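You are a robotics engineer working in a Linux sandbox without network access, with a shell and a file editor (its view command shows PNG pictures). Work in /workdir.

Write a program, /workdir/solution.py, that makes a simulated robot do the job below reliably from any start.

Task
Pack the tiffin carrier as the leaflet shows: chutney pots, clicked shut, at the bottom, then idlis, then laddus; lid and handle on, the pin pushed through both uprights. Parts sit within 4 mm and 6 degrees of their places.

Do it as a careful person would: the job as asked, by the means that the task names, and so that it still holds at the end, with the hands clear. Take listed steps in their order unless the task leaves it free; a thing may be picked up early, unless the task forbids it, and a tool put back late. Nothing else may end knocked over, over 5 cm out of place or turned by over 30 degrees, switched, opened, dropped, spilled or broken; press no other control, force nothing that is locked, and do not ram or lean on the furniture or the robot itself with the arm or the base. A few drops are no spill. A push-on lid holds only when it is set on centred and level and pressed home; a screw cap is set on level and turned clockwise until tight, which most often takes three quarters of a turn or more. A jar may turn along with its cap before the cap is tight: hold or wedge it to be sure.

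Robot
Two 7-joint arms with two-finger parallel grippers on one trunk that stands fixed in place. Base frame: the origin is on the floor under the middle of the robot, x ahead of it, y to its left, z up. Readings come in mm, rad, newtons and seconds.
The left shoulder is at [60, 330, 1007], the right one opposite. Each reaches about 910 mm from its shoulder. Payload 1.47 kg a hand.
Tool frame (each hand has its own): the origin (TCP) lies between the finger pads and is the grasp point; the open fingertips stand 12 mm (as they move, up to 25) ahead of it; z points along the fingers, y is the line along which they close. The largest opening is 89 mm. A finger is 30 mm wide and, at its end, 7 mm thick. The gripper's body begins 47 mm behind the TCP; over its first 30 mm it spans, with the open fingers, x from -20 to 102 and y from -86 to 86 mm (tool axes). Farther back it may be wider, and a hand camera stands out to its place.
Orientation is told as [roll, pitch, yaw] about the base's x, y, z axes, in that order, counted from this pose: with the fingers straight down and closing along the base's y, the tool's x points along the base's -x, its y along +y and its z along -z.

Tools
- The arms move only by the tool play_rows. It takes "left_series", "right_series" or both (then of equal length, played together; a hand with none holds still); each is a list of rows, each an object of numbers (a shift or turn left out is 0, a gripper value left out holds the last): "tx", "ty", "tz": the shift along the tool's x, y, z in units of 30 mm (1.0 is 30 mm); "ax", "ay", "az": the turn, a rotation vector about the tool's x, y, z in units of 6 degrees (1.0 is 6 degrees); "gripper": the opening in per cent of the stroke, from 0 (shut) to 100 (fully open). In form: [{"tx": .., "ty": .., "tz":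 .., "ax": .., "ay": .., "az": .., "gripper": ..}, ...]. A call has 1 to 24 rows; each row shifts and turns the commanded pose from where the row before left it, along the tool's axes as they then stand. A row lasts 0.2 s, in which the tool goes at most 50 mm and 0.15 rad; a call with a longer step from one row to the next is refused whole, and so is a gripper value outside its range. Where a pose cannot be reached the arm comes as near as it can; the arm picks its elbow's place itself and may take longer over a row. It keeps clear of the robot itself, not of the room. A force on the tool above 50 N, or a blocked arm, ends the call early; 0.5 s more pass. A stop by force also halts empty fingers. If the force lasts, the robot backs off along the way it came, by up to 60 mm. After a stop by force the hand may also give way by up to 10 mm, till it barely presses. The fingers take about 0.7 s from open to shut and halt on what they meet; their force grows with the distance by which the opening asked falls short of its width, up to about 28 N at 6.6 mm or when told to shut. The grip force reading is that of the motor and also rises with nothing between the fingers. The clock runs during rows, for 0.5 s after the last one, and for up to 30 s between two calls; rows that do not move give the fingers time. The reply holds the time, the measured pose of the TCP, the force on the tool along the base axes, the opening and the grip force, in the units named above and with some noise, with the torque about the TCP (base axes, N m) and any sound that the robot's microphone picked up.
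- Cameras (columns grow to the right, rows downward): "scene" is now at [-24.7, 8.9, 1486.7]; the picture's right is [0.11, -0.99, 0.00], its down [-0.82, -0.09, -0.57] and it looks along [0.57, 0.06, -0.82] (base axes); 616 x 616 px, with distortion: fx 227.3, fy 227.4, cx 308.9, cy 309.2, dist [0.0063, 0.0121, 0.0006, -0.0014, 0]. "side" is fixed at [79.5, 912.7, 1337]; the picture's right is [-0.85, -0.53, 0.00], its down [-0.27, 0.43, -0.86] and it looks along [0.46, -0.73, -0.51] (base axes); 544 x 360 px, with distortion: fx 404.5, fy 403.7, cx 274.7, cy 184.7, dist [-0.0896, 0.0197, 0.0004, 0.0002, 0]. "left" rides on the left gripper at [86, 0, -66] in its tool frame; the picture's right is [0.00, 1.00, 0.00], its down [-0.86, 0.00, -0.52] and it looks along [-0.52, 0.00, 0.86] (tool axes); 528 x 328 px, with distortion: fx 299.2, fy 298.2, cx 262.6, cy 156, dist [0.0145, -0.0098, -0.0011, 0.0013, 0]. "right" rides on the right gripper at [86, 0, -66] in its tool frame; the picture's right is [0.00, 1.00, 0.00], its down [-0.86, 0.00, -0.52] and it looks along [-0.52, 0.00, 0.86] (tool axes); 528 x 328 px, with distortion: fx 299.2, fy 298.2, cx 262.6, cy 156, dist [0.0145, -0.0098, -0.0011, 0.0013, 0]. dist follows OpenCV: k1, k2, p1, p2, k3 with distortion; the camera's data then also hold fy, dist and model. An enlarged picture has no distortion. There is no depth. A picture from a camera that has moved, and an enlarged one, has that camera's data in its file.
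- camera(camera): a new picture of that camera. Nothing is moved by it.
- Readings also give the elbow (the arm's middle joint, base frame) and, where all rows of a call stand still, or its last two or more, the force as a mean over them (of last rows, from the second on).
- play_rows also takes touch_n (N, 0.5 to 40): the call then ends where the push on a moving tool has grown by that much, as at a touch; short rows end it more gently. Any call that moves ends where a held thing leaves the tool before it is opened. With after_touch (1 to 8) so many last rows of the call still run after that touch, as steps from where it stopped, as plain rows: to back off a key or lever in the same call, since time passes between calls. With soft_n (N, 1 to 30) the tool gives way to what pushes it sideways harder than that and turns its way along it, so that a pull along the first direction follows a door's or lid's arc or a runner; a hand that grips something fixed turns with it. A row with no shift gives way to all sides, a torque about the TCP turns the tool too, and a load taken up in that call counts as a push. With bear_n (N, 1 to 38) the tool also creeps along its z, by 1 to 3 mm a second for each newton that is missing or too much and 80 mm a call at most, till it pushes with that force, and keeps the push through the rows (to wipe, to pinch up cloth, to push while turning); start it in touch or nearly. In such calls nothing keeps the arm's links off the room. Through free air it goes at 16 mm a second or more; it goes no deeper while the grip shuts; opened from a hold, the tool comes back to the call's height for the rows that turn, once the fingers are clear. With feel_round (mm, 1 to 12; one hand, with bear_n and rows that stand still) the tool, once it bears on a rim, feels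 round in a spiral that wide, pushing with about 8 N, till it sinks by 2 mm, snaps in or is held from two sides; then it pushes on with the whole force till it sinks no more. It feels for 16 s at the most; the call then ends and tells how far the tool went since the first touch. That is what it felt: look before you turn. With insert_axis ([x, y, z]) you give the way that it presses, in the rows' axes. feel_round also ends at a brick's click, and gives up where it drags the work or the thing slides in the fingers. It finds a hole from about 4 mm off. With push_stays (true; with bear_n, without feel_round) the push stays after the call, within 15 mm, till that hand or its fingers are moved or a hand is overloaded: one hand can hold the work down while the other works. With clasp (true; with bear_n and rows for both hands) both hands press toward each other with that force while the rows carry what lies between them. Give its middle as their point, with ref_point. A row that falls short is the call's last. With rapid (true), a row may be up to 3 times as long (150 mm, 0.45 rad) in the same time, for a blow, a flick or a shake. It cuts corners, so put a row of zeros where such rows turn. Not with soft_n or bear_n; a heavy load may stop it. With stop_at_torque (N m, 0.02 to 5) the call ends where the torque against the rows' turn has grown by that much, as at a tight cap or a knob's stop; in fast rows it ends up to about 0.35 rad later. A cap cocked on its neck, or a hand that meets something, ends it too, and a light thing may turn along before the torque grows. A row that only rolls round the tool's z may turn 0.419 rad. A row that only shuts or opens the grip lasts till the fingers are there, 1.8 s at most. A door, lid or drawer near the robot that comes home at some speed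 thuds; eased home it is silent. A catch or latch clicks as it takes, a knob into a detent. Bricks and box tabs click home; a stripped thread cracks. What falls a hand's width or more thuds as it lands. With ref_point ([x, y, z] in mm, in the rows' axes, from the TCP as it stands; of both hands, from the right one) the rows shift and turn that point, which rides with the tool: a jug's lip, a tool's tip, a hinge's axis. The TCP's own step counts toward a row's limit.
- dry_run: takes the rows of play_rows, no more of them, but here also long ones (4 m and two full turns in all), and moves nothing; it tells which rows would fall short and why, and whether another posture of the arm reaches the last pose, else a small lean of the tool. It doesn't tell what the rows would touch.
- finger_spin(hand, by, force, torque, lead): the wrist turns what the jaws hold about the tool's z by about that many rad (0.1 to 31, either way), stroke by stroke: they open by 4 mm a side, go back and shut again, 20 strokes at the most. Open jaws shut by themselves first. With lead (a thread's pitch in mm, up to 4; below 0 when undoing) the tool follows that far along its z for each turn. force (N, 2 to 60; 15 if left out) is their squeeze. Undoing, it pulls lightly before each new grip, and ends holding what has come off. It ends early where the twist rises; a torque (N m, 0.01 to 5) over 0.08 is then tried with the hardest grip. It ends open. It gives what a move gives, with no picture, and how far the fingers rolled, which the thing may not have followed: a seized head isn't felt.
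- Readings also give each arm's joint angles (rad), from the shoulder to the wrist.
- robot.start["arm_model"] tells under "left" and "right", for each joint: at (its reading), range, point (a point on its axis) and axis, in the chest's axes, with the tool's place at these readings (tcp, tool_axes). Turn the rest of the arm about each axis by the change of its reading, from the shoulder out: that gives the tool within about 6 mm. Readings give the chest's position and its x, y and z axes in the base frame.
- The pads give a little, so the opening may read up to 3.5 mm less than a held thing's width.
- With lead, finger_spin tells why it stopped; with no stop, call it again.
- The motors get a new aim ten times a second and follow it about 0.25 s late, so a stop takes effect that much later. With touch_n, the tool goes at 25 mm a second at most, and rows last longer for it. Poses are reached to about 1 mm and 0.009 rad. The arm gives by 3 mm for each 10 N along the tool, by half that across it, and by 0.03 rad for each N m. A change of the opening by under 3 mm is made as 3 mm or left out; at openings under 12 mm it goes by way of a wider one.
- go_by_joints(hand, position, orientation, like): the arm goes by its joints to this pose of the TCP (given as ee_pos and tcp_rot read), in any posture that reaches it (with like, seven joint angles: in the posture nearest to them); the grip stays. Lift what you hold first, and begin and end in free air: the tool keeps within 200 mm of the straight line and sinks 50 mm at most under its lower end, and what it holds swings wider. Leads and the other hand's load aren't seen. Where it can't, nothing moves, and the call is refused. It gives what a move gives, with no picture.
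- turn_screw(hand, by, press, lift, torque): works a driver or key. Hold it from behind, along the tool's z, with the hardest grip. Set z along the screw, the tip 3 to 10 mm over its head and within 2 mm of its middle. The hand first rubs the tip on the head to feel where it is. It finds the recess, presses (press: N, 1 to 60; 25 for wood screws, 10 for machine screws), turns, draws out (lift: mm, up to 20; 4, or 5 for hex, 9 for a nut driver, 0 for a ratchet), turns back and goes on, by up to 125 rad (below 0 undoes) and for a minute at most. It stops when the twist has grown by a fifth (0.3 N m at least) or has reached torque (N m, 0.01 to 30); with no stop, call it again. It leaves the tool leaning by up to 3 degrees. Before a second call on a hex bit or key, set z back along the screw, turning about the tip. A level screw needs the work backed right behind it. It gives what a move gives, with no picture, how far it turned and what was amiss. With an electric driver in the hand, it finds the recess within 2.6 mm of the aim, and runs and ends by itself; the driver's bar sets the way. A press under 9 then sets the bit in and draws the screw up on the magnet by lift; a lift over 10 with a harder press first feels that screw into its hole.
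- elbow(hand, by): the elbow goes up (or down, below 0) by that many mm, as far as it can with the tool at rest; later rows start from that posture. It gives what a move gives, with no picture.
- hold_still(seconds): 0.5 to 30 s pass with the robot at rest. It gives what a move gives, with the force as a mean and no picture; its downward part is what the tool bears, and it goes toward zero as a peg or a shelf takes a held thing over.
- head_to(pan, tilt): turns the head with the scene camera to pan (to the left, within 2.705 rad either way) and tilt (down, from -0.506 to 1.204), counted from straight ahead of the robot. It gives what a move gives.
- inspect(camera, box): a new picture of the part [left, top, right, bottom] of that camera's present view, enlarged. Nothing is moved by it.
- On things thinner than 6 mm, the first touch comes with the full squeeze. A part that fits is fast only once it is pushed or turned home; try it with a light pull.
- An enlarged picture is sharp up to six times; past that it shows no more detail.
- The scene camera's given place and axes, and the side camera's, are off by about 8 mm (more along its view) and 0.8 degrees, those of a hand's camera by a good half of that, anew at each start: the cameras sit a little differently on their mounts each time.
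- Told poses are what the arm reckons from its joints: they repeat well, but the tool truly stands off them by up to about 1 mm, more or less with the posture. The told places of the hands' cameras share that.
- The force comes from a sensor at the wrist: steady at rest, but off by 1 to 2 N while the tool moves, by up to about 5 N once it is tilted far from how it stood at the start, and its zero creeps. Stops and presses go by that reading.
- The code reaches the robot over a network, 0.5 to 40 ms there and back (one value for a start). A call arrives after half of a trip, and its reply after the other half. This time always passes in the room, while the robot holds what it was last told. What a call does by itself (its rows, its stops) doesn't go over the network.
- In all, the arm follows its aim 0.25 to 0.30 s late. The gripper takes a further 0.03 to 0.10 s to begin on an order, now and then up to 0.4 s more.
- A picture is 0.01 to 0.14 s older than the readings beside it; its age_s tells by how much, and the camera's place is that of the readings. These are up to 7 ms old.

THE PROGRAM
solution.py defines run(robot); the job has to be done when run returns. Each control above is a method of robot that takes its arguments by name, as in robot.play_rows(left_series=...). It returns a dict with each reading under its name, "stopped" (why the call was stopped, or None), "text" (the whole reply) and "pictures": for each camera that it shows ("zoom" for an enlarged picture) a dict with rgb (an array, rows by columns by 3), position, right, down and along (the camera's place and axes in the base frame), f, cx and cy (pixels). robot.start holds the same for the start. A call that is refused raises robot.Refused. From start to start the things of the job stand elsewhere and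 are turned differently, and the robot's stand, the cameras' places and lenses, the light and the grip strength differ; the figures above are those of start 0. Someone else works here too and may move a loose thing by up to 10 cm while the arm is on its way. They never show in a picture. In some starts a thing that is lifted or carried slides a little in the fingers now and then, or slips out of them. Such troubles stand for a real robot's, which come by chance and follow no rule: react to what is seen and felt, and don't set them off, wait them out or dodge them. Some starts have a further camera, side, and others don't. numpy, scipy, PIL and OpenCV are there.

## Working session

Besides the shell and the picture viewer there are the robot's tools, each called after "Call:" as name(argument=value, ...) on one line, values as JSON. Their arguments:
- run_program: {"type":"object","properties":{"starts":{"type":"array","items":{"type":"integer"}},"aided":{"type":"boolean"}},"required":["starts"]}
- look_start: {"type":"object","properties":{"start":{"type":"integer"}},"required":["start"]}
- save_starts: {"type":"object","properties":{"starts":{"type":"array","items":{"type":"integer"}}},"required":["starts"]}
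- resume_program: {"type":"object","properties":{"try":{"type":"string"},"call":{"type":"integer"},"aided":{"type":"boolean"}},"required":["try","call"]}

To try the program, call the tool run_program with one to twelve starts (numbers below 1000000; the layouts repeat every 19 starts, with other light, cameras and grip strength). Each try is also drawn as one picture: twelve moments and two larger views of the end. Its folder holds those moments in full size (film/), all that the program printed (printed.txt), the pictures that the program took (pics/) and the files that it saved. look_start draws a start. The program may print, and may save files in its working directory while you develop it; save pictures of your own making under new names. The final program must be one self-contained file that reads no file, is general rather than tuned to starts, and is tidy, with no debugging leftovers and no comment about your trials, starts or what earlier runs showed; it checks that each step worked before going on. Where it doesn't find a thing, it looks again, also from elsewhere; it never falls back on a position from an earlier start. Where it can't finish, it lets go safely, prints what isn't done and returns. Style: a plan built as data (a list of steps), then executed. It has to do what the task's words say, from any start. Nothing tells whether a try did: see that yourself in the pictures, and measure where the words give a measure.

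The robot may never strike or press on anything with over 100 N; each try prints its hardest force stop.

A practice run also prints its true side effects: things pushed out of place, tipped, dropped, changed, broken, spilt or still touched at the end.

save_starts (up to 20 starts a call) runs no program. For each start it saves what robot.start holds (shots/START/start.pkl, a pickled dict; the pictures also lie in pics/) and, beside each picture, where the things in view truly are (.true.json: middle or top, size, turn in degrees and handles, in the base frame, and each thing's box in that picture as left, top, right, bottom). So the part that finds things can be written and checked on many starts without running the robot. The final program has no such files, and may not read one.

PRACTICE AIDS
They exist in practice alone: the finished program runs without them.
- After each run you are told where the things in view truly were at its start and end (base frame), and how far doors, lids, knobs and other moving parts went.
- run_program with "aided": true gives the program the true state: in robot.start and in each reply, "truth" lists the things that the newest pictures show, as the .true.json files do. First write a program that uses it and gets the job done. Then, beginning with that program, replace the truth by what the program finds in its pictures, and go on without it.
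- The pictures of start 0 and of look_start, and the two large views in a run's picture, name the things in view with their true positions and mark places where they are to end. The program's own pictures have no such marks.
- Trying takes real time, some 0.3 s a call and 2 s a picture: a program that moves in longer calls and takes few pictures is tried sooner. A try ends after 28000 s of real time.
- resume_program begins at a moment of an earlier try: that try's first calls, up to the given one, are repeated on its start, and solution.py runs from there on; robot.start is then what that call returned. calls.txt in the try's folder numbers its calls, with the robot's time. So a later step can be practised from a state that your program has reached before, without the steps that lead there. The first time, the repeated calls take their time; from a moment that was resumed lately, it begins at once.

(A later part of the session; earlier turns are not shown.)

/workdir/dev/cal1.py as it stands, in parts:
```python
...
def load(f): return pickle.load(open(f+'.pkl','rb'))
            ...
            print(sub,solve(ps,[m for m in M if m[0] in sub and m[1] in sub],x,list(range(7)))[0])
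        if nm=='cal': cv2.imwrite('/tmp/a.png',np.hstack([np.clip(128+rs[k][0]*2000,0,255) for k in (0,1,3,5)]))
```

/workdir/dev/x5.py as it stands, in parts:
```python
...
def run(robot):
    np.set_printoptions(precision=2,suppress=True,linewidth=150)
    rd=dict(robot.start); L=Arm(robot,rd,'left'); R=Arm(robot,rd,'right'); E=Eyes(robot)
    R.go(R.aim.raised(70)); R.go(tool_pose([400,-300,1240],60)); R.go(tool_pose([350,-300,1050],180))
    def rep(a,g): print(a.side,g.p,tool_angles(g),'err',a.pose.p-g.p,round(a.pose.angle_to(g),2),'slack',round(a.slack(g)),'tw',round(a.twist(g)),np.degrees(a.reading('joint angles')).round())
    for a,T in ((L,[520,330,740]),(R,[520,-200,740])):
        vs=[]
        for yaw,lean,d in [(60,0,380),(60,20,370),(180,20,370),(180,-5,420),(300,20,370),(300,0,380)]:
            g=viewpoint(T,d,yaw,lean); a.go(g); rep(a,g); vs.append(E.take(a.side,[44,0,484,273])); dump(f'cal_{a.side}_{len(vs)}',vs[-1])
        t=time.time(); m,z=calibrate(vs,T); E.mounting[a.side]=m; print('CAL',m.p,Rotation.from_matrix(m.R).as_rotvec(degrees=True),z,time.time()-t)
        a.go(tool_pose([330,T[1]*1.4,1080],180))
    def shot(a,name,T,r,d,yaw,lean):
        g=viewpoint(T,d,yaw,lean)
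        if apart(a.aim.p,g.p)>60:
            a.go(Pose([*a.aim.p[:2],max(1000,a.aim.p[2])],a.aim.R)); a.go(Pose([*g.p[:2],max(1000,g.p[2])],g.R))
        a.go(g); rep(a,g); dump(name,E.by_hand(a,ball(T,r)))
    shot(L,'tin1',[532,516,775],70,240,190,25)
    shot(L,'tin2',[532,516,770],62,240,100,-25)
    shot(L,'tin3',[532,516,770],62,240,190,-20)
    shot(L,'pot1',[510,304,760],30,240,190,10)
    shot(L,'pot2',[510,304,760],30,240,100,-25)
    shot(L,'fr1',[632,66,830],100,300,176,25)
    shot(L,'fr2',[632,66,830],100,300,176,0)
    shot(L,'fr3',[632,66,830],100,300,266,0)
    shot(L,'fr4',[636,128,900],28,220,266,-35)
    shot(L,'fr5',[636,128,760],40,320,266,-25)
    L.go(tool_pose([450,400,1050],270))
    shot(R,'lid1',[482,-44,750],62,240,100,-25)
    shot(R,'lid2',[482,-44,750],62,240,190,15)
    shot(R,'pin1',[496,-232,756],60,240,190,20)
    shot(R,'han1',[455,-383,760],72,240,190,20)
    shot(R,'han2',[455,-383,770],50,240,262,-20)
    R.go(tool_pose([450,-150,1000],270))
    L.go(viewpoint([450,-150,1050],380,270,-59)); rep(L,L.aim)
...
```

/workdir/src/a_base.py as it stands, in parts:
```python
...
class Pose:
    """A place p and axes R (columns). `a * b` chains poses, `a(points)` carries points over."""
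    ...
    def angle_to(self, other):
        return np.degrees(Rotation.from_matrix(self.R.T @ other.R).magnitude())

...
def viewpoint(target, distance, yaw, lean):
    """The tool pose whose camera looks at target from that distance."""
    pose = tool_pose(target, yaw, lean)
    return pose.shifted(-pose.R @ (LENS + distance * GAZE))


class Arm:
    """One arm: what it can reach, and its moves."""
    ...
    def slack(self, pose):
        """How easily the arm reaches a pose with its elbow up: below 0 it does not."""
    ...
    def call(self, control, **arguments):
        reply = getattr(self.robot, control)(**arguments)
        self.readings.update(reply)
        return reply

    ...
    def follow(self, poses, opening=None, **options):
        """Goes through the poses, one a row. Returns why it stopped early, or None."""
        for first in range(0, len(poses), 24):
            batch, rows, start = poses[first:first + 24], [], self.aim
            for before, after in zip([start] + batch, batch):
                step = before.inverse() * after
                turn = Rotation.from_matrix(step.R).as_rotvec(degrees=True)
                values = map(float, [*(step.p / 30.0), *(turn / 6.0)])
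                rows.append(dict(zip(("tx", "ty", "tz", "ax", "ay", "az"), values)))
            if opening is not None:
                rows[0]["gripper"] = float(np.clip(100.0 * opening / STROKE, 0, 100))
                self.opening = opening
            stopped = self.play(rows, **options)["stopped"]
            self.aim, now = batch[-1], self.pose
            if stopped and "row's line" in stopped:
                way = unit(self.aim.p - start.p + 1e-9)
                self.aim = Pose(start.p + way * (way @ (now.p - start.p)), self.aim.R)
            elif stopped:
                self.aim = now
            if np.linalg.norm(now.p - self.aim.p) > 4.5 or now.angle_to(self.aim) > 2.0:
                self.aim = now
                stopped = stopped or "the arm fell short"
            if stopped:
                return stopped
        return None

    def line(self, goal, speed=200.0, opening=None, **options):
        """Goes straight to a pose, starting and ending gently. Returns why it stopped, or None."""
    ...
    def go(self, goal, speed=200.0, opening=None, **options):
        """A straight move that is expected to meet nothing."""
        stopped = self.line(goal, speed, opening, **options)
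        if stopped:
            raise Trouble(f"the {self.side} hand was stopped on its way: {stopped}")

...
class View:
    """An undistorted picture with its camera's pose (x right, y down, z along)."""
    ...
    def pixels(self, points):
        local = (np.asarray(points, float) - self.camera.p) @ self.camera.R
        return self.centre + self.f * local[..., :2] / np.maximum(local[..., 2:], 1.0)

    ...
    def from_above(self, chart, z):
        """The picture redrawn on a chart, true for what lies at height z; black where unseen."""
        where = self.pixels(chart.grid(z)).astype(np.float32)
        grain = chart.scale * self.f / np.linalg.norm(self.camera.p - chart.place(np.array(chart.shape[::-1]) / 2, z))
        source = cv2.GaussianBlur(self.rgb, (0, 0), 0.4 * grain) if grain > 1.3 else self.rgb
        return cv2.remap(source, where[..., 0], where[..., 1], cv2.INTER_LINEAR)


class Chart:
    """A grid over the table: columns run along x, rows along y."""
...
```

Call:
run_program(starts=[0])

```text
start 0: the program crashed; ended at 77 s after 46 calls; force stops 0; side effects: none; picture: runs/006_start0/film.png
truly, at the start (base frame, mm): tiffin carrier frame middle [632.0, 66.0, 830.0], turned -94.0 degrees; tiffin tin middle [727.0, 236.0, 764.0], turned -114.0 degrees; tiffin tin middle [700.0, 453.0, 764.0], turned -94.0 degrees; tiffin tin middle [532.0, 516.0, 764.0], turned 103.0 degrees; green chutney pot middle [510.0, 304.0, 755.0], turned 73.0 degrees; small idli middle [739.0, -88.0, 755.0], turned -74.0 degrees; boondi laddu middle [670.0, -113.0, 761.0], turned -74.0 degrees; green chutney pot middle [536.0, 184.0, 755.0], turned 71.0 degrees; small idli middle [760.0, -162.0, 755.0], turned -74.0 degrees; boondi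 laddu middle [690.0, -182.0, 761.0], turned -74.0 degrees; green chutney pot middle [498.0, 87.0, 755.0], turned -150.0 degrees; small idli middle [782.0, -236.0, 755.0], turned -74.0 degrees; boondi laddu middle [710.0, -251.0, 761.0], turned -74.0 degrees; tiffin lid middle [482.0, -44.0, 749.0], turned 0.0 degrees; tiffin handle middle [455.0, -383.0, 769.0], turned -8.0 degrees; tiffin locking pin middle [496.0, -232.0, 756.0], turned -169.0 degrees
truly, at the end (base frame, mm): tiffin carrier frame middle [632.0, 66.0, 830.0], turned -94.0 degrees; tiffin tin middle [727.0, 236.0, 764.0], turned -114.0 degrees; tiffin tin middle [700.0, 453.0, 764.0], turned -94.0 degrees; tiffin tin middle [532.0, 516.0, 764.0], turned 103.0 degrees; green chutney pot middle [510.0, 304.0, 755.0], turned 73.0 degrees; small idli middle [739.0, -88.0, 755.0], turned -74.0 degrees; boondi laddu middle [670.0, -113.0, 761.0], turned -74.0 degrees; green chutney pot middle [536.0, 184.0, 755.0], turned 71.0 degrees; small idli middle [760.0, -162.0, 755.0], turned -74.0 degrees; boondi laddu middle [690.0, -182.0, 761.0], turned -74.0 degrees; green chutney pot middle [498.0, 87.0, 755.0], turned -150.0 degrees; small idli middle [782.0, -236.0, 755.0], turned -74.0 degrees; boondi laddu middle [710.0, -251.0, 761.0], turned -74.0 degrees; tiffin lid middle [482.0, -44.0, 749.0], turned 0.0 degrees; tiffin handle middle [455.0, -383.0, 769.0], turned -8.0 degrees; tiffin locking pin middle [496.0, -232.0, 756.0], turned -169.0 degrees
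.41  341.42 1011.61] [-60.  20.   0.] err [-0.31  0.08 -0.11] 0.28 slack 61 tw 119 [ 20.   5. -14. 104. -15.  84. 130.]
left [464.77 425.66 999.28] [-60.   0.   0.] err [-0.67 -0.26 -0.28] 0.23 slack 90 tw 107 [ 16. -13. -27. 124.  -6.  68. 112.]
CAL [ 3.92 -5.39  3.42] [0.16 0.09 0.01] 740.2467702479232 1.2197954654693604
right [ 464.77 -295.66  999.28] [60.  0.  0.] err [-0.57 -0.44 -0.98] 0.24 slack 66 tw -125 [-13. -14.  17. 125.   4.  68. 122.]
right [ 513.41 -211.42 1011.61] [60. 20.  0.] err [-0.51 -0.28 -0.51] 0.27 slack 34 tw -135 [ -4.  12.  28.  95. -17.  91. 147.]
right [ 533.19 -200.   1011.61] [180.  20.   0.] err [-0.29  0.1  -0.71] 0.26 slack 73 tw -15 [ -1. -11.  17. 127.  -3.  44.  19.]
right [ 676.22 -200.   1020.97] [180.  -5.   0.] err [-1.12  0.2  -1.27] 0.23 slack 7 tw -12 [ 4. 42. 15. 48. -9. 96. 16.]
right [ 513.41 -188.58 1011.61] [-60.  20.   0.] err [-0.11 -0.72 -0.61] 0.24 slack 80 tw 103 [ -18.    5.   28.  105.   16.   78. -115.]
right [ 464.77 -104.34  999.28] [-60.   0.   0.] err [-1.17 -0.06 -0.58] 0.26 slack 90 tw 91 [ -8.  -3.  37. 114.   2.  68. -92.]
CAL [-0.05 -1.23 -6.21] [-0.16 -0.06 -0.5 ] 739.0116062790962 1.0973808765411377
left [507.95 511.76 917.47] [-170.   25.    0.] err [-0.85  0.04 -0.27] 0.18 slack 24 tw -12 [ 49. -21. -74. 141. -32.  23.   9.]
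left [548.23 423.98 880.28] [100. -25.   0.] err [-0.63 -0.28 -0.68] 0.26 slack 59 tw -91 [ 118.  -35. -109.  113.  -58.   77.  -46.]
left [614.21 530.5  888.01] [-170.  -20.    0.] err [-2.41 -1.7  -1.81] 0.06 slack 24 tw -10 [ 134.  -59. -124.   58.  -42.  102.   10.]
left [523.09 306.31 903.93] [-170.   10.    0.] err [-3.69 -0.61 -1.43] 0.14 slack 62 tw 13 [ 86. -19. -80. 133. -32.  44.  37.]
Traceback (most recent call last):
  File "solution.py", line 446, in run
    shot(L,'pot2',[510,304,760],30,240,100,-25)
    ~~~~^^^^^^^^^^^^^^^^^^^^^^^^^^^^^^^^^^^^^^^
  File "solution.py", line 440, in shot
    a.go(Pose([*a.aim.p[:2],max(1000,a.aim.p[2])],a.aim.R)); a.go(Pose([*g.p[:2],max(1000,g.p[2])],g.R))
    ~~~~^^^^^^^^^^^^^^^^^^^^^^^^^^^^^^^^^^^^^^^^^^^^^^^^^^^
  File "solution.py", line 234, in go
    raise Trouble(f"the {self.side} hand was stopped on its way: {stopped}")
<run_path>.Trouble: the left hand was stopped on its way: the arm fell short
```

```bash
cd /workdir/runs/006_start0; head -6 printed.txt | cut -c1-150; cat calls.txt | tail -8
```

```text
left [464.77 234.34 999.28] [60.  0.  0.] err [-0.17  0.46 -0.08] 0.27 slack 90 tw -107 [  27.  -12.  -13.  124.   -3.   68. -104.]
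left [ 513.41  318.58 1011.61] [60. 20.  0.] err [ 0.29  0.12 -0.31] 0.29 slack 61 tw -119 [  18.    5.  -26.  104.   18.   85. -132.]
left [ 533.19  330.   1011.61] [180.  20.   0.] err [-0.39  0.2   0.29] 0.11 slack 70 tw 0 [  6. -15.  -6. 132.  -2.  43.   1.]
left [ 676.22  330.   1020.97] [180.  -5.   0.] err [-0.62  1.   -0.67] 0.32 slack 19 tw 0 [ 3. 36. -6. 56.  3. 93. -2.]
left [ 513.41  341.42 1011.61] [-60.  20.   0.] err [-0.31  0.08 -0.11] 0.28 slack 61 tw 119 [ 20.   5. -14. 104. -15.  84. 130.]
left [464.77 425.66 999.28] [-60.   0.   0.] err [-0.67 -0.26 -0.28] 0.23 slack 90 tw 107 [ 16. -13. -27. 124.  -6.  68. 112.]
39 68.5 s play_rows
40 70.1 s play_rows
41 70.1 s inspect
42 71.8 s play_rows
43 74.2 s play_rows
44 75.7 s play_rows
45 75.8 s inspect
46 77.3 s play_rows
```

```bash
cd /workdir; cat > dev/dbg.py <<'EOF'

# ======== development only ========
import pickle,time,sys
np.set_printoptions(precision=1,suppress=True,linewidth=170)
def dump(name,v):
    cv2.imwrite(name+'.jpg',v.rgb[:,:,::-1].astype(np.uint8))
    pickle.dump(dict(rgb=v.rgb.astype(np.uint8),C=v.camera.p,R=v.camera.R,tC=v.told.p,tR=v.told.R,f=v.f,c=v.centre,tool=(v.tool.p,v.tool.R) if hasattr(v,'tool') else None,opening=getattr(v,'opening',None)),open(name+'.pkl','wb'))
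def ball(P,r): return np.array(P,float)+r*np.vstack([np.eye(3),-np.eye(3)])
class Spy:
    def __init__(s,r): s.r=r; s.start=r.start; s.Refused=r.Refused; s.n=0; s.log=open('log.txt','w'); s.truth=None
    def __getattr__(s,name):
        def f(**k):
            s.n+=1; r=getattr(s.r,name)(**k)
            if 'truth' in r: s.truth=r['truth']
            t=[l for l in r['text'].split('\n') if not l.startswith(('left_','right_','chest','head','t:','left joints','right joints'))]
            h='left' if 'left_series' in k or k.get('hand')=='left' else 'right' if 'right_series' in k or k.get('hand')=='right' else None
            o={a:b for a,b in k.items() if 'series' not in a}
            if h: print(s.n,name,h[0],len(k.get(h+'_series',[])),o,'t',r['t'],r[h+'_ee_pos'],np.degrees(r[h+'_tcp_rot'])[::-1],'F',r[h+'_force'],'w',r[h+'_width'],r[h+'_gripper_force'],'q',np.degrees(r[h+'_joint angles']).round().astype(int),t or '',file=s.log,flush=True)
            elif name=='hold_still': print(s.n,name,r['left_force'],r['right_force'],t or '',file=s.log,flush=True)
            else: print(s.n,name,o,file=s.log,flush=True)
            return r
        return f
EOF
python3 - <<'EOF'
s=open('/workdir/src/a_base.py').read()
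old=s[s.index("            if np.linalg.norm(now.p - self.aim.p) > 4.5"):s.index("            if stopped:\n                return stopped")]
new='''            off, askew = np.linalg.norm(now.p - self.aim.p), now.angle_to(self.aim)
            if off > 3.0 or askew > 1.0:
                self.aim = now
            if off > 8.0 or askew > 3.0:
                stopped = stopped or "the arm fell short"
'''
s=s.replace(old,new)
open('/workdir/src/a_base.py','w').write(s)
s=open('/workdir/dev/x5.py').read()
s=s[s.index('def run'):].replace("    rd=dict(robot.start)","    robot=Spy(robot); rd=dict(robot.start)").replace("a.go(g); rep(a,g); dump(name","a.go(g); a.call('elbow',hand=a.side,by=100); rep(a,g); dump(name")
open('/workdir/dev/x5.py','w').write(s)
EOF
cat src/a_base.py dev/dbg.py dev/x5.py > solution.py
```

```text
(no output)
```

Call:
run_program(starts=[0])

```text
start 0: the program crashed; ended at 75 s after 45 calls; force stops 0; side effects: none; picture: runs/007_start0/film.png
truly, at the start (base frame, mm): tiffin carrier frame middle [632.0, 66.0, 830.0], turned -94.0 degrees; tiffin tin middle [727.0, 236.0, 764.0], turned -114.0 degrees; tiffin tin middle [700.0, 453.0, 764.0], turned -94.0 degrees; tiffin tin middle [532.0, 516.0, 764.0], turned 103.0 degrees; green chutney pot middle [510.0, 304.0, 755.0], turned 73.0 degrees; small idli middle [739.0, -88.0, 755.0], turned -74.0 degrees; boondi laddu middle [670.0, -113.0, 761.0], turned -74.0 degrees; green chutney pot middle [536.0, 184.0, 755.0], turned 71.0 degrees; small idli middle [760.0, -162.0, 755.0], turned -74.0 degrees; boondi laddu middle [690.0, -182.0, 761.0], turned -74.0 degrees; green chutney pot middle [498.0, 87.0, 755.0], turned -150.0 degrees; small idli middle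 [782.0, -236.0, 755.0], turned -74.0 degrees; boondi laddu middle [710.0, -251.0, 761.0], turned -74.0 degrees; tiffin lid middle [482.0, -44.0, 749.0], turned 0.0 degrees; tiffin handle middle [455.0, -383.0, 769.0], turned -8.0 degrees; tiffin locking pin middle [496.0, -232.0, 756.0], turned -169.0 degrees
truly, at the end (base frame, mm): tiffin carrier frame middle [632.0, 66.0, 830.0], turned -94.0 degrees; tiffin tin middle [727.0, 236.0, 764.0], turned -114.0 degrees; tiffin tin middle [700.0, 453.0, 764.0], turned -94.0 degrees; tiffin tin middle [532.0, 516.0, 764.0], turned 103.0 degrees; green chutney pot middle [510.0, 304.0, 755.0], turned 73.0 degrees; small idli middle [739.0, -88.0, 755.0], turned -74.0 degrees; boondi laddu middle [670.0, -113.0, 761.0], turned -74.0 degrees; green chutney pot middle [536.0, 184.0, 755.0], turned 71.0 degrees; small idli middle [760.0, -162.0, 755.0], turned -74.0 degrees; boondi laddu middle [690.0, -182.0, 761.0], turned -74.0 degrees; green chutney pot middle [498.0, 87.0, 755.0], turned -150.0 degrees; small idli middle [782.0, -236.0, 755.0], turned -74.0 degrees; boondi laddu middle [710.0, -251.0, 761.0], turned -74.0 degrees; tiffin lid middle [482.0, -44.0, 749.0], turned 0.0 degrees; tiffin handle middle [455.0, -383.0, 769.0], turned -8.0 degrees; tiffin locking pin middle [496.0, -232.0, 756.0], turned -169.0 degrees
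.  -2.  43.   2.]
left [ 676.22  330.   1020.97] [180.  -5.   0.] err [-0.02  0.4   0.63] 0.14 slack 19 tw 0 [ 3. 36. -6. 56.  3. 92. -2.]
left [ 513.41  341.42 1011.61] [-60.  20.   0.] err [-0.51  0.48  0.39] 0.21 slack 61 tw 119 [ 20.   5. -14. 104. -15.  84. 129.]
left [464.77 425.66 999.28] [-60.   0.   0.] err [-0.87 -0.16 -0.18] 0.13 slack 90 tw 107 [ 16. -13. -27. 124.  -6.  68. 112.]
CAL [ 3.43 -5.97  2.36] [ 0.1   0.16 -0.  ] 739.5445828930979 1.3429665565490723
right [ 464.77 -295.66  999.28] [60.  0.  0.] err [ 0.03 -0.74 -0.68] 0.3 slack 66 tw -125 [-13. -14.  17. 125.   4.  68. 121.]
right [ 513.41 -211.42 1011.61] [60. 20.  0.] err [-0.61 -0.28 -1.01] 0.1 slack 34 tw -135 [ -4.  12.  28.  95. -17.  91. 147.]
right [ 533.19 -200.   1011.61] [180.  20.   0.] err [ 0.01 -0.4  -0.41] 0.2 slack 73 tw -15 [ -1. -11.  17. 127.  -4.  44.  19.]
right [ 676.22 -200.   1020.97] [180.  -5.   0.] err [-1.02 -0.7  -1.17] 0.25 slack 7 tw -12 [ 4. 42. 15. 48. -9. 96. 16.]
right [ 513.41 -188.58 1011.61] [-60.  20.   0.] err [-0.91  0.18 -0.51] 0.13 slack 80 tw 103 [ -18.    5.   28.  105.   17.   78. -115.]
right [ 464.77 -104.34  999.28] [-60.   0.   0.] err [-0.77  0.04 -0.18] 0.3 slack 90 tw 91 [ -8.  -3.  37. 114.   2.  68. -93.]
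CAL [-0.34 -1.15 -4.72] [-0.18 -0.02 -0.44] 739.4888062802381 0.9938509464263916
left [507.95 511.76 917.47] [-170.   25.    0.] err [-1.25  0.04 -0.57] 0.13 slack 24 tw -12 [ 31. -11. -55. 143.  -7.  20.  -9.]
left [548.23 423.98 880.28] [100. -25.   0.] err [-0.53 -0.08  0.22] 0.11 slack 59 tw -91 [ 33.  17. -37. 117. -18.  54. -72.]
left [614.21 530.5  888.01] [-170.  -20.    0.] err [2.69 0.1  1.69] 0.01 slack 24 tw -10 [ -7.  50. -23.  57.  12.  95. -16.]
Traceback (most recent call last):
  File "solution.py", line 464, in run
    shot(L,'pot1',[510,304,760],30,240,190,10)
    ~~~~^^^^^^^^^^^^^^^^^^^^^^^^^^^^^^^^^^^^^^
  File "solution.py", line 459, in shot
    a.go(Pose([*a.aim.p[:2],max(1000,a.aim.p[2])],a.aim.R)); a.go(Pose([*g.p[:2],max(1000,g.p[2])],g.R))
    ~~~~^^^^^^^^^^^^^^^^^^^^^^^^^^^^^^^^^^^^^^^^^^^^^^^^^^^
  File "solution.py", line 236, in go
    raise Trouble(f"the {self.side} hand was stopped on its way: {stopped}")
<run_path>.Trouble: the left hand was stopped on its way: the arm fell short
```

```bash
cd /workdir/runs/007_start0; tail -14 log.txt | cut -c1-330
```

```text
32 play_rows l 5 {} t 56.3 [507.4, 512.6, 917.1] [-169.88   25.04    0.11] F [-0.1, 0.3, 0.2] w 88.8 0.1 q [ 49 -21 -74 141 -32  23   9] 
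33 elbow l 0 {'hand': 'left', 'by': 100} t 57.5 [506.7, 511.8, 916.9] [-169.88   25.04    0.11] F [-0.1, 0.2, -0.2] w 88.8 0.1 q [ 31 -11 -55 143  -7  20  -9] ['left hand out of reach, approached as far as the arm can: row 1']
34 inspect {'camera': 'left', 'box': [118, 74, 396, 247]}
35 play_rows l 5 {} t 59.1 [506.8, 511.9, 1000.0] [-169.88   25.1     0.11] F [-0.2, 0.2, -0.3] w 88.8 0.1 q [ 23 -20 -45 135 -15  36  -2] 
36 play_rows l 16 {} t 62.8 [547.9, 424.6, 1000.0] [ 99.81 -24.98   0.17] F [-0.2, 0.4, 0.0] w 88.8 0.1 q [ 45   9 -49 106 -19  72 -77] 
37 play_rows l 5 {} t 64.4 [547.7, 423.9, 880.4] [ 99.92 -24.98   0.23] F [-0.2, 0.2, 0.1] w 88.8 0.1 q [ 43  20 -47 117 -13  53 -75] 
38 elbow l 0 {'hand': 'left', 'by': 100} t 65.4 [547.7, 423.9, 880.5] [ 99.92 -24.98   0.11] F [-0.3, 0.4, -0.2] w 88.8 0.0 q [ 33  17 -37 117 -18  54 -72] ['left hand out of reach, approached as far as the arm can: row 1']
39 inspect {'camera': 'left', 'box': [145, 106, 362, 241]}
40 play_rows l 5 {} t 67.0 [547.5, 424.2, 1000.0] [ 99.87 -24.92   0.11] F [0.0, 0.5, -0.4] w 88.8 0.0 q [ 34   8 -37 106 -21  72 -75] 
41 play_rows l 14 {} t 70.5 [611.0, 530.4, 998.2] [-170.    -20.17    0.  ] F [0.2, 0.2, -0.1] w 88.8 0.0 q [-12  60 -34  21  24 122 -16] 
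42 play_rows l 5 {} t 72.0 [616.8, 530.5, 889.5] [-170.    -20.11    0.  ] F [0.0, -0.2, 0.5] w 88.8 0.0 q [ -2  52 -32  57  19  96 -19] 
43 elbow l 0 {'hand': 'left', 'by': 100} t 73.0 [616.9, 530.6, 889.7] [-170.  -20.    0.] F [0.1, 0.2, 0.3] w 88.8 0.1 q [ -7  50 -23  57  12  95 -16] ['left hand out of reach, approached as far as the arm can: row 1']
44 inspect {'camera': 'left', 'box': [149, 107, 359, 238]}
45 play_rows l 5 {} t 74.6 [616.2, 530.5, 990.6] [-170.    -19.82   -0.11] F [-0.4, 0.4, 0.6] w 88.8 0.0 q [-14  58 -18  24  11 118 -13] ['left hand out of reach, approached as far as the arm can: row 5 (row 5: the arm is stretched; short by 11.0 mm and 0.0 rad)']
```

```bash
cd /workdir; python3 - <<'EOF'
s=open('/workdir/dev/x5.py').read()
s=s.replace("max(1000,a.aim.p[2])","max(965,a.aim.p[2])").replace("max(1000,g.p[2])","max(965,g.p[2])").replace("a.call('elbow',hand=a.side,by=100); ","")
s=s.replace("shot(L,'tin3',[532,516,770],62,240,190,-20)","shot(L,'tin3',[532,516,770],62,240,13+360-30,-20)")
s=s.replace("shot(L,'fr2',[632,66,830],100,300,176,0)","shot(L,'fr2',[632,66,830],100,300,176,12)")
s=s.replace("shot(L,'fr4',[636,128,900],28,220,266,-35)","shot(L,'fr4',[636,128,900],28,240,286,-35)").replace("shot(L,'fr5',[636,128,760],40,320,266,-25)","shot(L,'fr5',[636,128,760],40,340,286,-15)")
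open('/workdir/dev/x5.py','w').write(s)
EOF
cat src/a_base.py dev/dbg.py dev/x5.py > solution.py; python3 - <<'EOF'
import sys,pickle; sys.path.insert(0,'/workdir')
from solution import *
class Rb: start=pickle.load(open('/workdir/shots/0/start.pkl','rb'))
rd=dict(Rb.start); L=Arm(Rb,rd,'left'); R=Arm(Rb,rd,'right')
def shot(a,name,T,r,d,yaw,lean):
    g=viewpoint(T,d,yaw,lean); print(name,g.p,round(a.slack(g)),round(a.slack(Pose([*g.p[:2],max(965,g.p[2])],g.R))))
for l in open('/workdir/dev/x5.py'):
    if l.startswith('    shot('): exec(l.strip())
print(L.slack(viewpoint([450,-150,1050],380,270,-59)))
EOF
```

```text
tin1 [508.  511.8 917.5] 24 42
tin2 [548.2 424.  880.3] 59 70
tin3 [452.2 540.4 888. ] 49 58
pot1 [523.1 306.3 903.9] 62 83
pot2 [526.2 212.  870.3] 67 75
fr1 [ 614.    67.3 1032.1] 75 75
fr2 [ 659.9   64.1 1031. ] 51 51
fr3 [ 636.8  134.9 1020.8] 48 48
fr4 [605.4 234.9 992.4] 59 59
fr5 [596.  267.3 954.1] 77 78
lid1 [ 498.2 -136.   860.3] 50 66
lid2 [482.7 -43.9 894.5] 51 74
pin1 [ 484.3 -234.1  900.1] 30 55
han1 [ 443.3 -385.1  904.1] 39 64
han2 [ 466.6 -300.3  888. ] 67 75
50.90651334835375
```

Call:
run_program(starts=[0])

```text
start 0: the program crashed; ended at 122 s after 81 calls; force stops 0; side effects: none; picture: runs/008_start0/film.png
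truly, at the start (base frame, mm): tiffin carrier frame middle [632.0, 66.0, 830.0], turned -94.0 degrees; tiffin tin middle [727.0, 236.0, 764.0], turned -114.0 degrees; tiffin tin middle [700.0, 453.0, 764.0], turned -94.0 degrees; tiffin tin middle [532.0, 516.0, 764.0], turned 103.0 degrees; green chutney pot middle [510.0, 304.0, 755.0], turned 73.0 degrees; small idli middle [739.0, -88.0, 755.0], turned -74.0 degrees; boondi laddu middle [670.0, -113.0, 761.0], turned -74.0 degrees; green chutney pot middle [536.0, 184.0, 755.0], turned 71.0 degrees; small idli middle [760.0, -162.0, 755.0], turned -74.0 degrees; boondi laddu middle [690.0, -182.0, 761.0], turned -74.0 degrees; green chutney pot middle [498.0, 87.0, 755.0], turned -150.0 degrees; small idli middle [782.0, -236.0, 755.0], turned -74.0 degrees; boondi laddu middle [710.0, -251.0, 761.0], turned -74.0 degrees; tiffin lid middle [482.0, -44.0, 749.0], turned 0.0 degrees; tiffin handle middle [455.0, -383.0, 769.0], turned -8.0 degrees; tiffin locking pin middle [496.0, -232.0, 756.0], turned -169.0 degrees
truly, at the end (base frame, mm): tiffin carrier frame middle [632.0, 66.0, 830.0], turned -94.0 degrees; tiffin tin middle [727.0, 236.0, 764.0], turned -114.0 degrees; tiffin tin middle [700.0, 453.0, 764.0], turned -94.0 degrees; tiffin tin middle [532.0, 516.0, 764.0], turned 103.0 degrees; green chutney pot middle [510.0, 304.0, 755.0], turned 73.0 degrees; small idli middle [739.0, -88.0, 755.0], turned -74.0 degrees; boondi laddu middle [670.0, -113.0, 761.0], turned -74.0 degrees; green chutney pot middle [536.0, 184.0, 755.0], turned 71.0 degrees; small idli middle [760.0, -162.0, 755.0], turned -74.0 degrees; boondi laddu middle [690.0, -182.0, 761.0], turned -74.0 degrees; green chutney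 pot middle [498.0, 87.0, 755.0], turned -150.0 degrees; small idli middle [782.0, -236.0, 755.0], turned -74.0 degrees; boondi laddu middle [710.0, -251.0, 761.0], turned -74.0 degrees; tiffin lid middle [482.0, -44.0, 749.0], turned 0.0 degrees; tiffin handle middle [455.0, -383.0, 769.0], turned -8.0 degrees; tiffin locking pin middle [496.0, -232.0, 756.0], turned -169.0 degrees
 0.] err [-0.53  0.02 -0.68] 0.28 slack 59 tw -91 [ 118.  -35. -109.  113.  -58.   78.  -46.]
left [452.17 540.41 888.01] [-17. -20.   0.] err [-0.67 -0.11  0.19] 0.26 slack 49 tw 135 [  91.    9. -124.  140.   39.   38.  100.]
left [523.09 306.31 903.93] [-170.   10.    0.] err [ 0.11 -0.11  0.17] 0.34 slack 62 tw 13 [ 118.    6. -115.  134.    6.   39.    9.]
left [526.23 211.98 870.28] [100. -25.   0.] err [-0.43  0.02 -0.28] 0.31 slack 67 tw -66 [ 153.  -33. -120.  107.  -46.   81.  -29.]
left [ 614.03   67.26 1032.13] [176.  25.   0.] err [ 0.47  0.34 -0.13] 0.12 slack 75 tw 21 [ 157.  -17. -122.  101.  -34.   51.   44.]
left [ 659.85   64.05 1031.  ] [176.  12.   0.] err [0.45 0.55 0.1 ] 0.26 slack 51 tw 20 [ 172.  -37. -127.   71.  -36.   76.   38.]
left [ 636.82  134.93 1020.8 ] [-94.   0.   0.] err [-0.32  0.67 -0.4 ] 0.29 slack 48 tw 105 [ 164.  -38. -125.   69.  -30.   87.  120.]
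left [605.36 234.87 992.38] [-74. -35.   0.] err [-0.56  0.63  0.12] 0.18 slack 59 tw 116 [ 110.  -27. -102.  111.    8.   50.  105.]
left [596.04 267.35 954.14] [-74. -15.   0.] err [-0.44  0.45 -0.14] 0.2 slack 77 tw 113 [ 123.  -22. -115.  109.   -7.   56.  115.]
right [ 498.23 -136.02  860.28] [100. -25.   0.] err [-1.23 -0.18 -0.68] 0.44 slack 50 tw -104 [-47.  21.  64. 128.  10.  41.  88.]
right [482.68 -43.88 894.54] [-170.   15.    0.] err [-1.68 -0.82 -0.84] 0.43 slack 51 tw -24 [-35.  16.  73. 127. -35.  40.  51.]
right [ 484.27 -234.07  900.05] [-170.   20.    0.] err [-0.77 -0.93  0.15] 0.37 slack 30 tw -3 [-96.  35. 109. 145. -57.  41.  44.]
Traceback (most recent call last):
  File "solution.py", line 475, in run
    shot(R,'han1',[455,-383,760],72,240,190,20)
    ~~~~^^^^^^^^^^^^^^^^^^^^^^^^^^^^^^^^^^^^^^^
  File "solution.py", line 459, in shot
    a.go(Pose([*a.aim.p[:2],max(965,a.aim.p[2])],a.aim.R)); a.go(Pose([*g.p[:2],max(965,g.p[2])],g.R))
                                                            ~~~~^^^^^^^^^^^^^^^^^^^^^^^^^^^^^^^^^^^^^^
  File "solution.py", line 236, in go
    raise Trouble(f"the {self.side} hand was stopped on its way: {stopped}")
<run_path>.Trouble: the right hand was stopped on its way: stopped in row 3 (right hand): the arm was blocked (forearm on something outside); the commanded pose is now the measured one
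```

```bash
cd /workdir; tail -4 runs/008_start0/log.txt | cut -c1-250; cat > dev/off.py <<'EOF'
import sys,pickle,glob,json; sys.path.insert(0,'/workdir')
exec(''.join(open(f).read() for f in sorted(glob.glob('/workdir/src/*.py')))+open('/workdir/dev/dbg.py').read())
def load(f):
    d=pickle.load(open(f if f.endswith('.pkl') else f+'.pkl','rb')); v=View.__new__(View)
    v.rgb=d['rgb'].astype(np.float32); v.camera=Pose(d['C'],d['R']); v.told=Pose(d['tC'],d['tR']); v.f=d['f']; v.centre=d['c']
    if d['tool'] is not None: v.tool=Pose(*d['tool']); v.opening=d['opening']
    return v
def startview(i,c):
    p=pickle.load(open(f'/workdir/shots/{i}/start.pkl','rb'))['pictures'][c]
    K=np.array([[p['f'],0,p['cx']],[0,p['fy'],p['cy']],[0,0,1]]); K2=K.copy(); K2[1,1]=p['f']
    return View(dict(p,rgb=cv2.undistort(p['rgb'],K,p['dist'],None,K2)))
def draw(v,lines,k=2,gain=1.0,col=(0,255,255)):
    im=cv2.resize(np.clip(v.rgb[:,:,::-1]*gain,0,255).astype(np.uint8),None,fx=k,fy=k,interpolation=cv2.INTER_CUBIC)
    for P in lines:
        for q in (v.pixels(np.atleast_2d(P))+.5)*k-.5:
            if abs(q).max()<1e4: cv2.circle(im,tuple(int(a) for a in (q*16).round()),10,col,-1,cv2.LINE_AA,4)
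    return im
def sheet(ims,cols,out='/tmp/a.png'):
    H=max(i.shape[0] for i in ims);W=max(i.shape[1] for i in ims); M=np.zeros((-(-len(ims)//cols)*H,cols*W,3),np.uint8)
    for k,i in enumerate(ims): M[k//cols*H:k//cols*H+i.shape[0],k%cols*W:k%cols*W+i.shape[1]]=i if i.ndim==3 else i[...,None]
    cv2.imwrite(out,M)
def label(im,t):
    im=np.ascontiguousarray(im); cv2.putText(im,str(t),(3,14),0,0.5,(0,255,255),1); return im
EOF
cat > /tmp/t.py <<'EOF'
exec(open('/workdir/dev/off.py').read())
ims=[]
for i,z in ((0,740),(0,1100),(8,1100),(16,1100)):
    ch=Chart([100,-900],[1200,-100],2.0)
    row=[]
    for c in ('scene','right'):
        im=startview(i,c).from_above(ch,z)[:,:,::-1].astype(np.uint8).copy()
        for y in range(-900,-100,100): cv2.line(im,(0,(y+900)//2),(550,(y+900)//2),(255,255,0),1); cv2.putText(im,str(y),(500,(y+900)//2),0,.4,(0,255,255))
        row.append(im.astype(float))
    ims.append(label((row[0]*.5+row[1]*.6).astype(np.uint8),(i,z)))
sheet(ims,2)
EOF
python3 /tmp/t.py
```

```text
78 play_rows r 2 {} t 120.4 [483.5, -235.0, 900.2] [-169.82   19.71    0.23] F [0.1, -0.3, 0.1] w 88.8 0.1 q [-96  35 109 145 -57  41  44] 
79 inspect {'camera': 'right', 'box': [147, 81, 375, 222]}
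80 play_rows r 2 {} t 121.3 [483.1, -234.6, 964.5] [-169.82   19.88    0.  ] F [0.3, -0.2, 0.4] w 88.8 0.0 q [-100   41  120  140  -52   53   40] 
81 play_rows r 6 {} t 122.3 [482.2, -238.5, 965.6] [-168.79   19.88    0.92] F [0.4, -0.2, 0.3] w 88.8 0.1 q [-100   42  120  140  -52   53   39] ['the right forearm leant on something, up to 48 N', 'hardest press of base, trunk or arm so far: 45 N',
```

View /tmp/a.png

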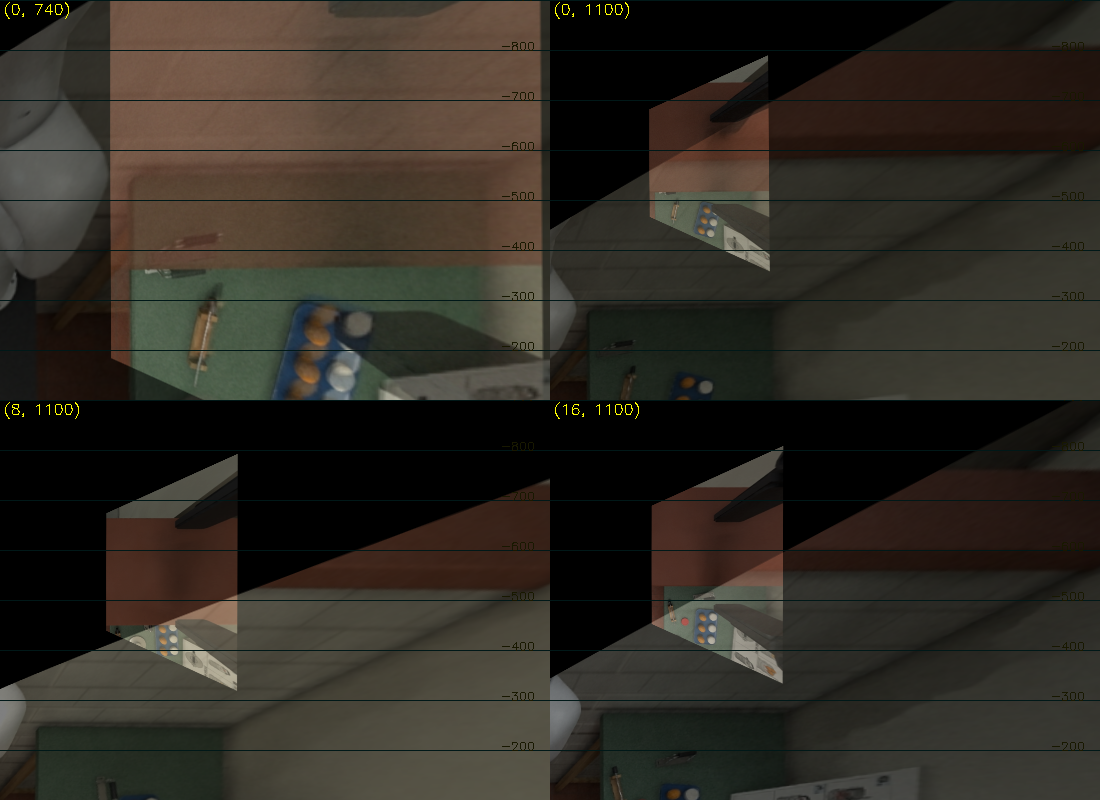

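```bash
cd /workdir; grep CAL runs/008_start0/printed.txt; cat > /tmp/t.py <<'EOF'
exec(open('/workdir/dev/off.py').read())
D='/workdir/runs/008_start0/'
sheet([label(draw(load(D+n),[],1.1,1.5),n) for n in 'tin1 tin2 tin3 pot1 pot2 fr1 fr2 fr3 fr4 fr5 lid1 lid2'.split()],3)
EOF
python3 /tmp/t.py
```

```text
CAL [ 3.77 -5.56  2.27] [ 0.12  0.13 -0.02] 740.3779412013386 1.1289398670196533
CAL [-0.12 -1.67 -5.09] [-0.2  -0.06 -0.48] 738.5596149731823 1.1181211471557617
```

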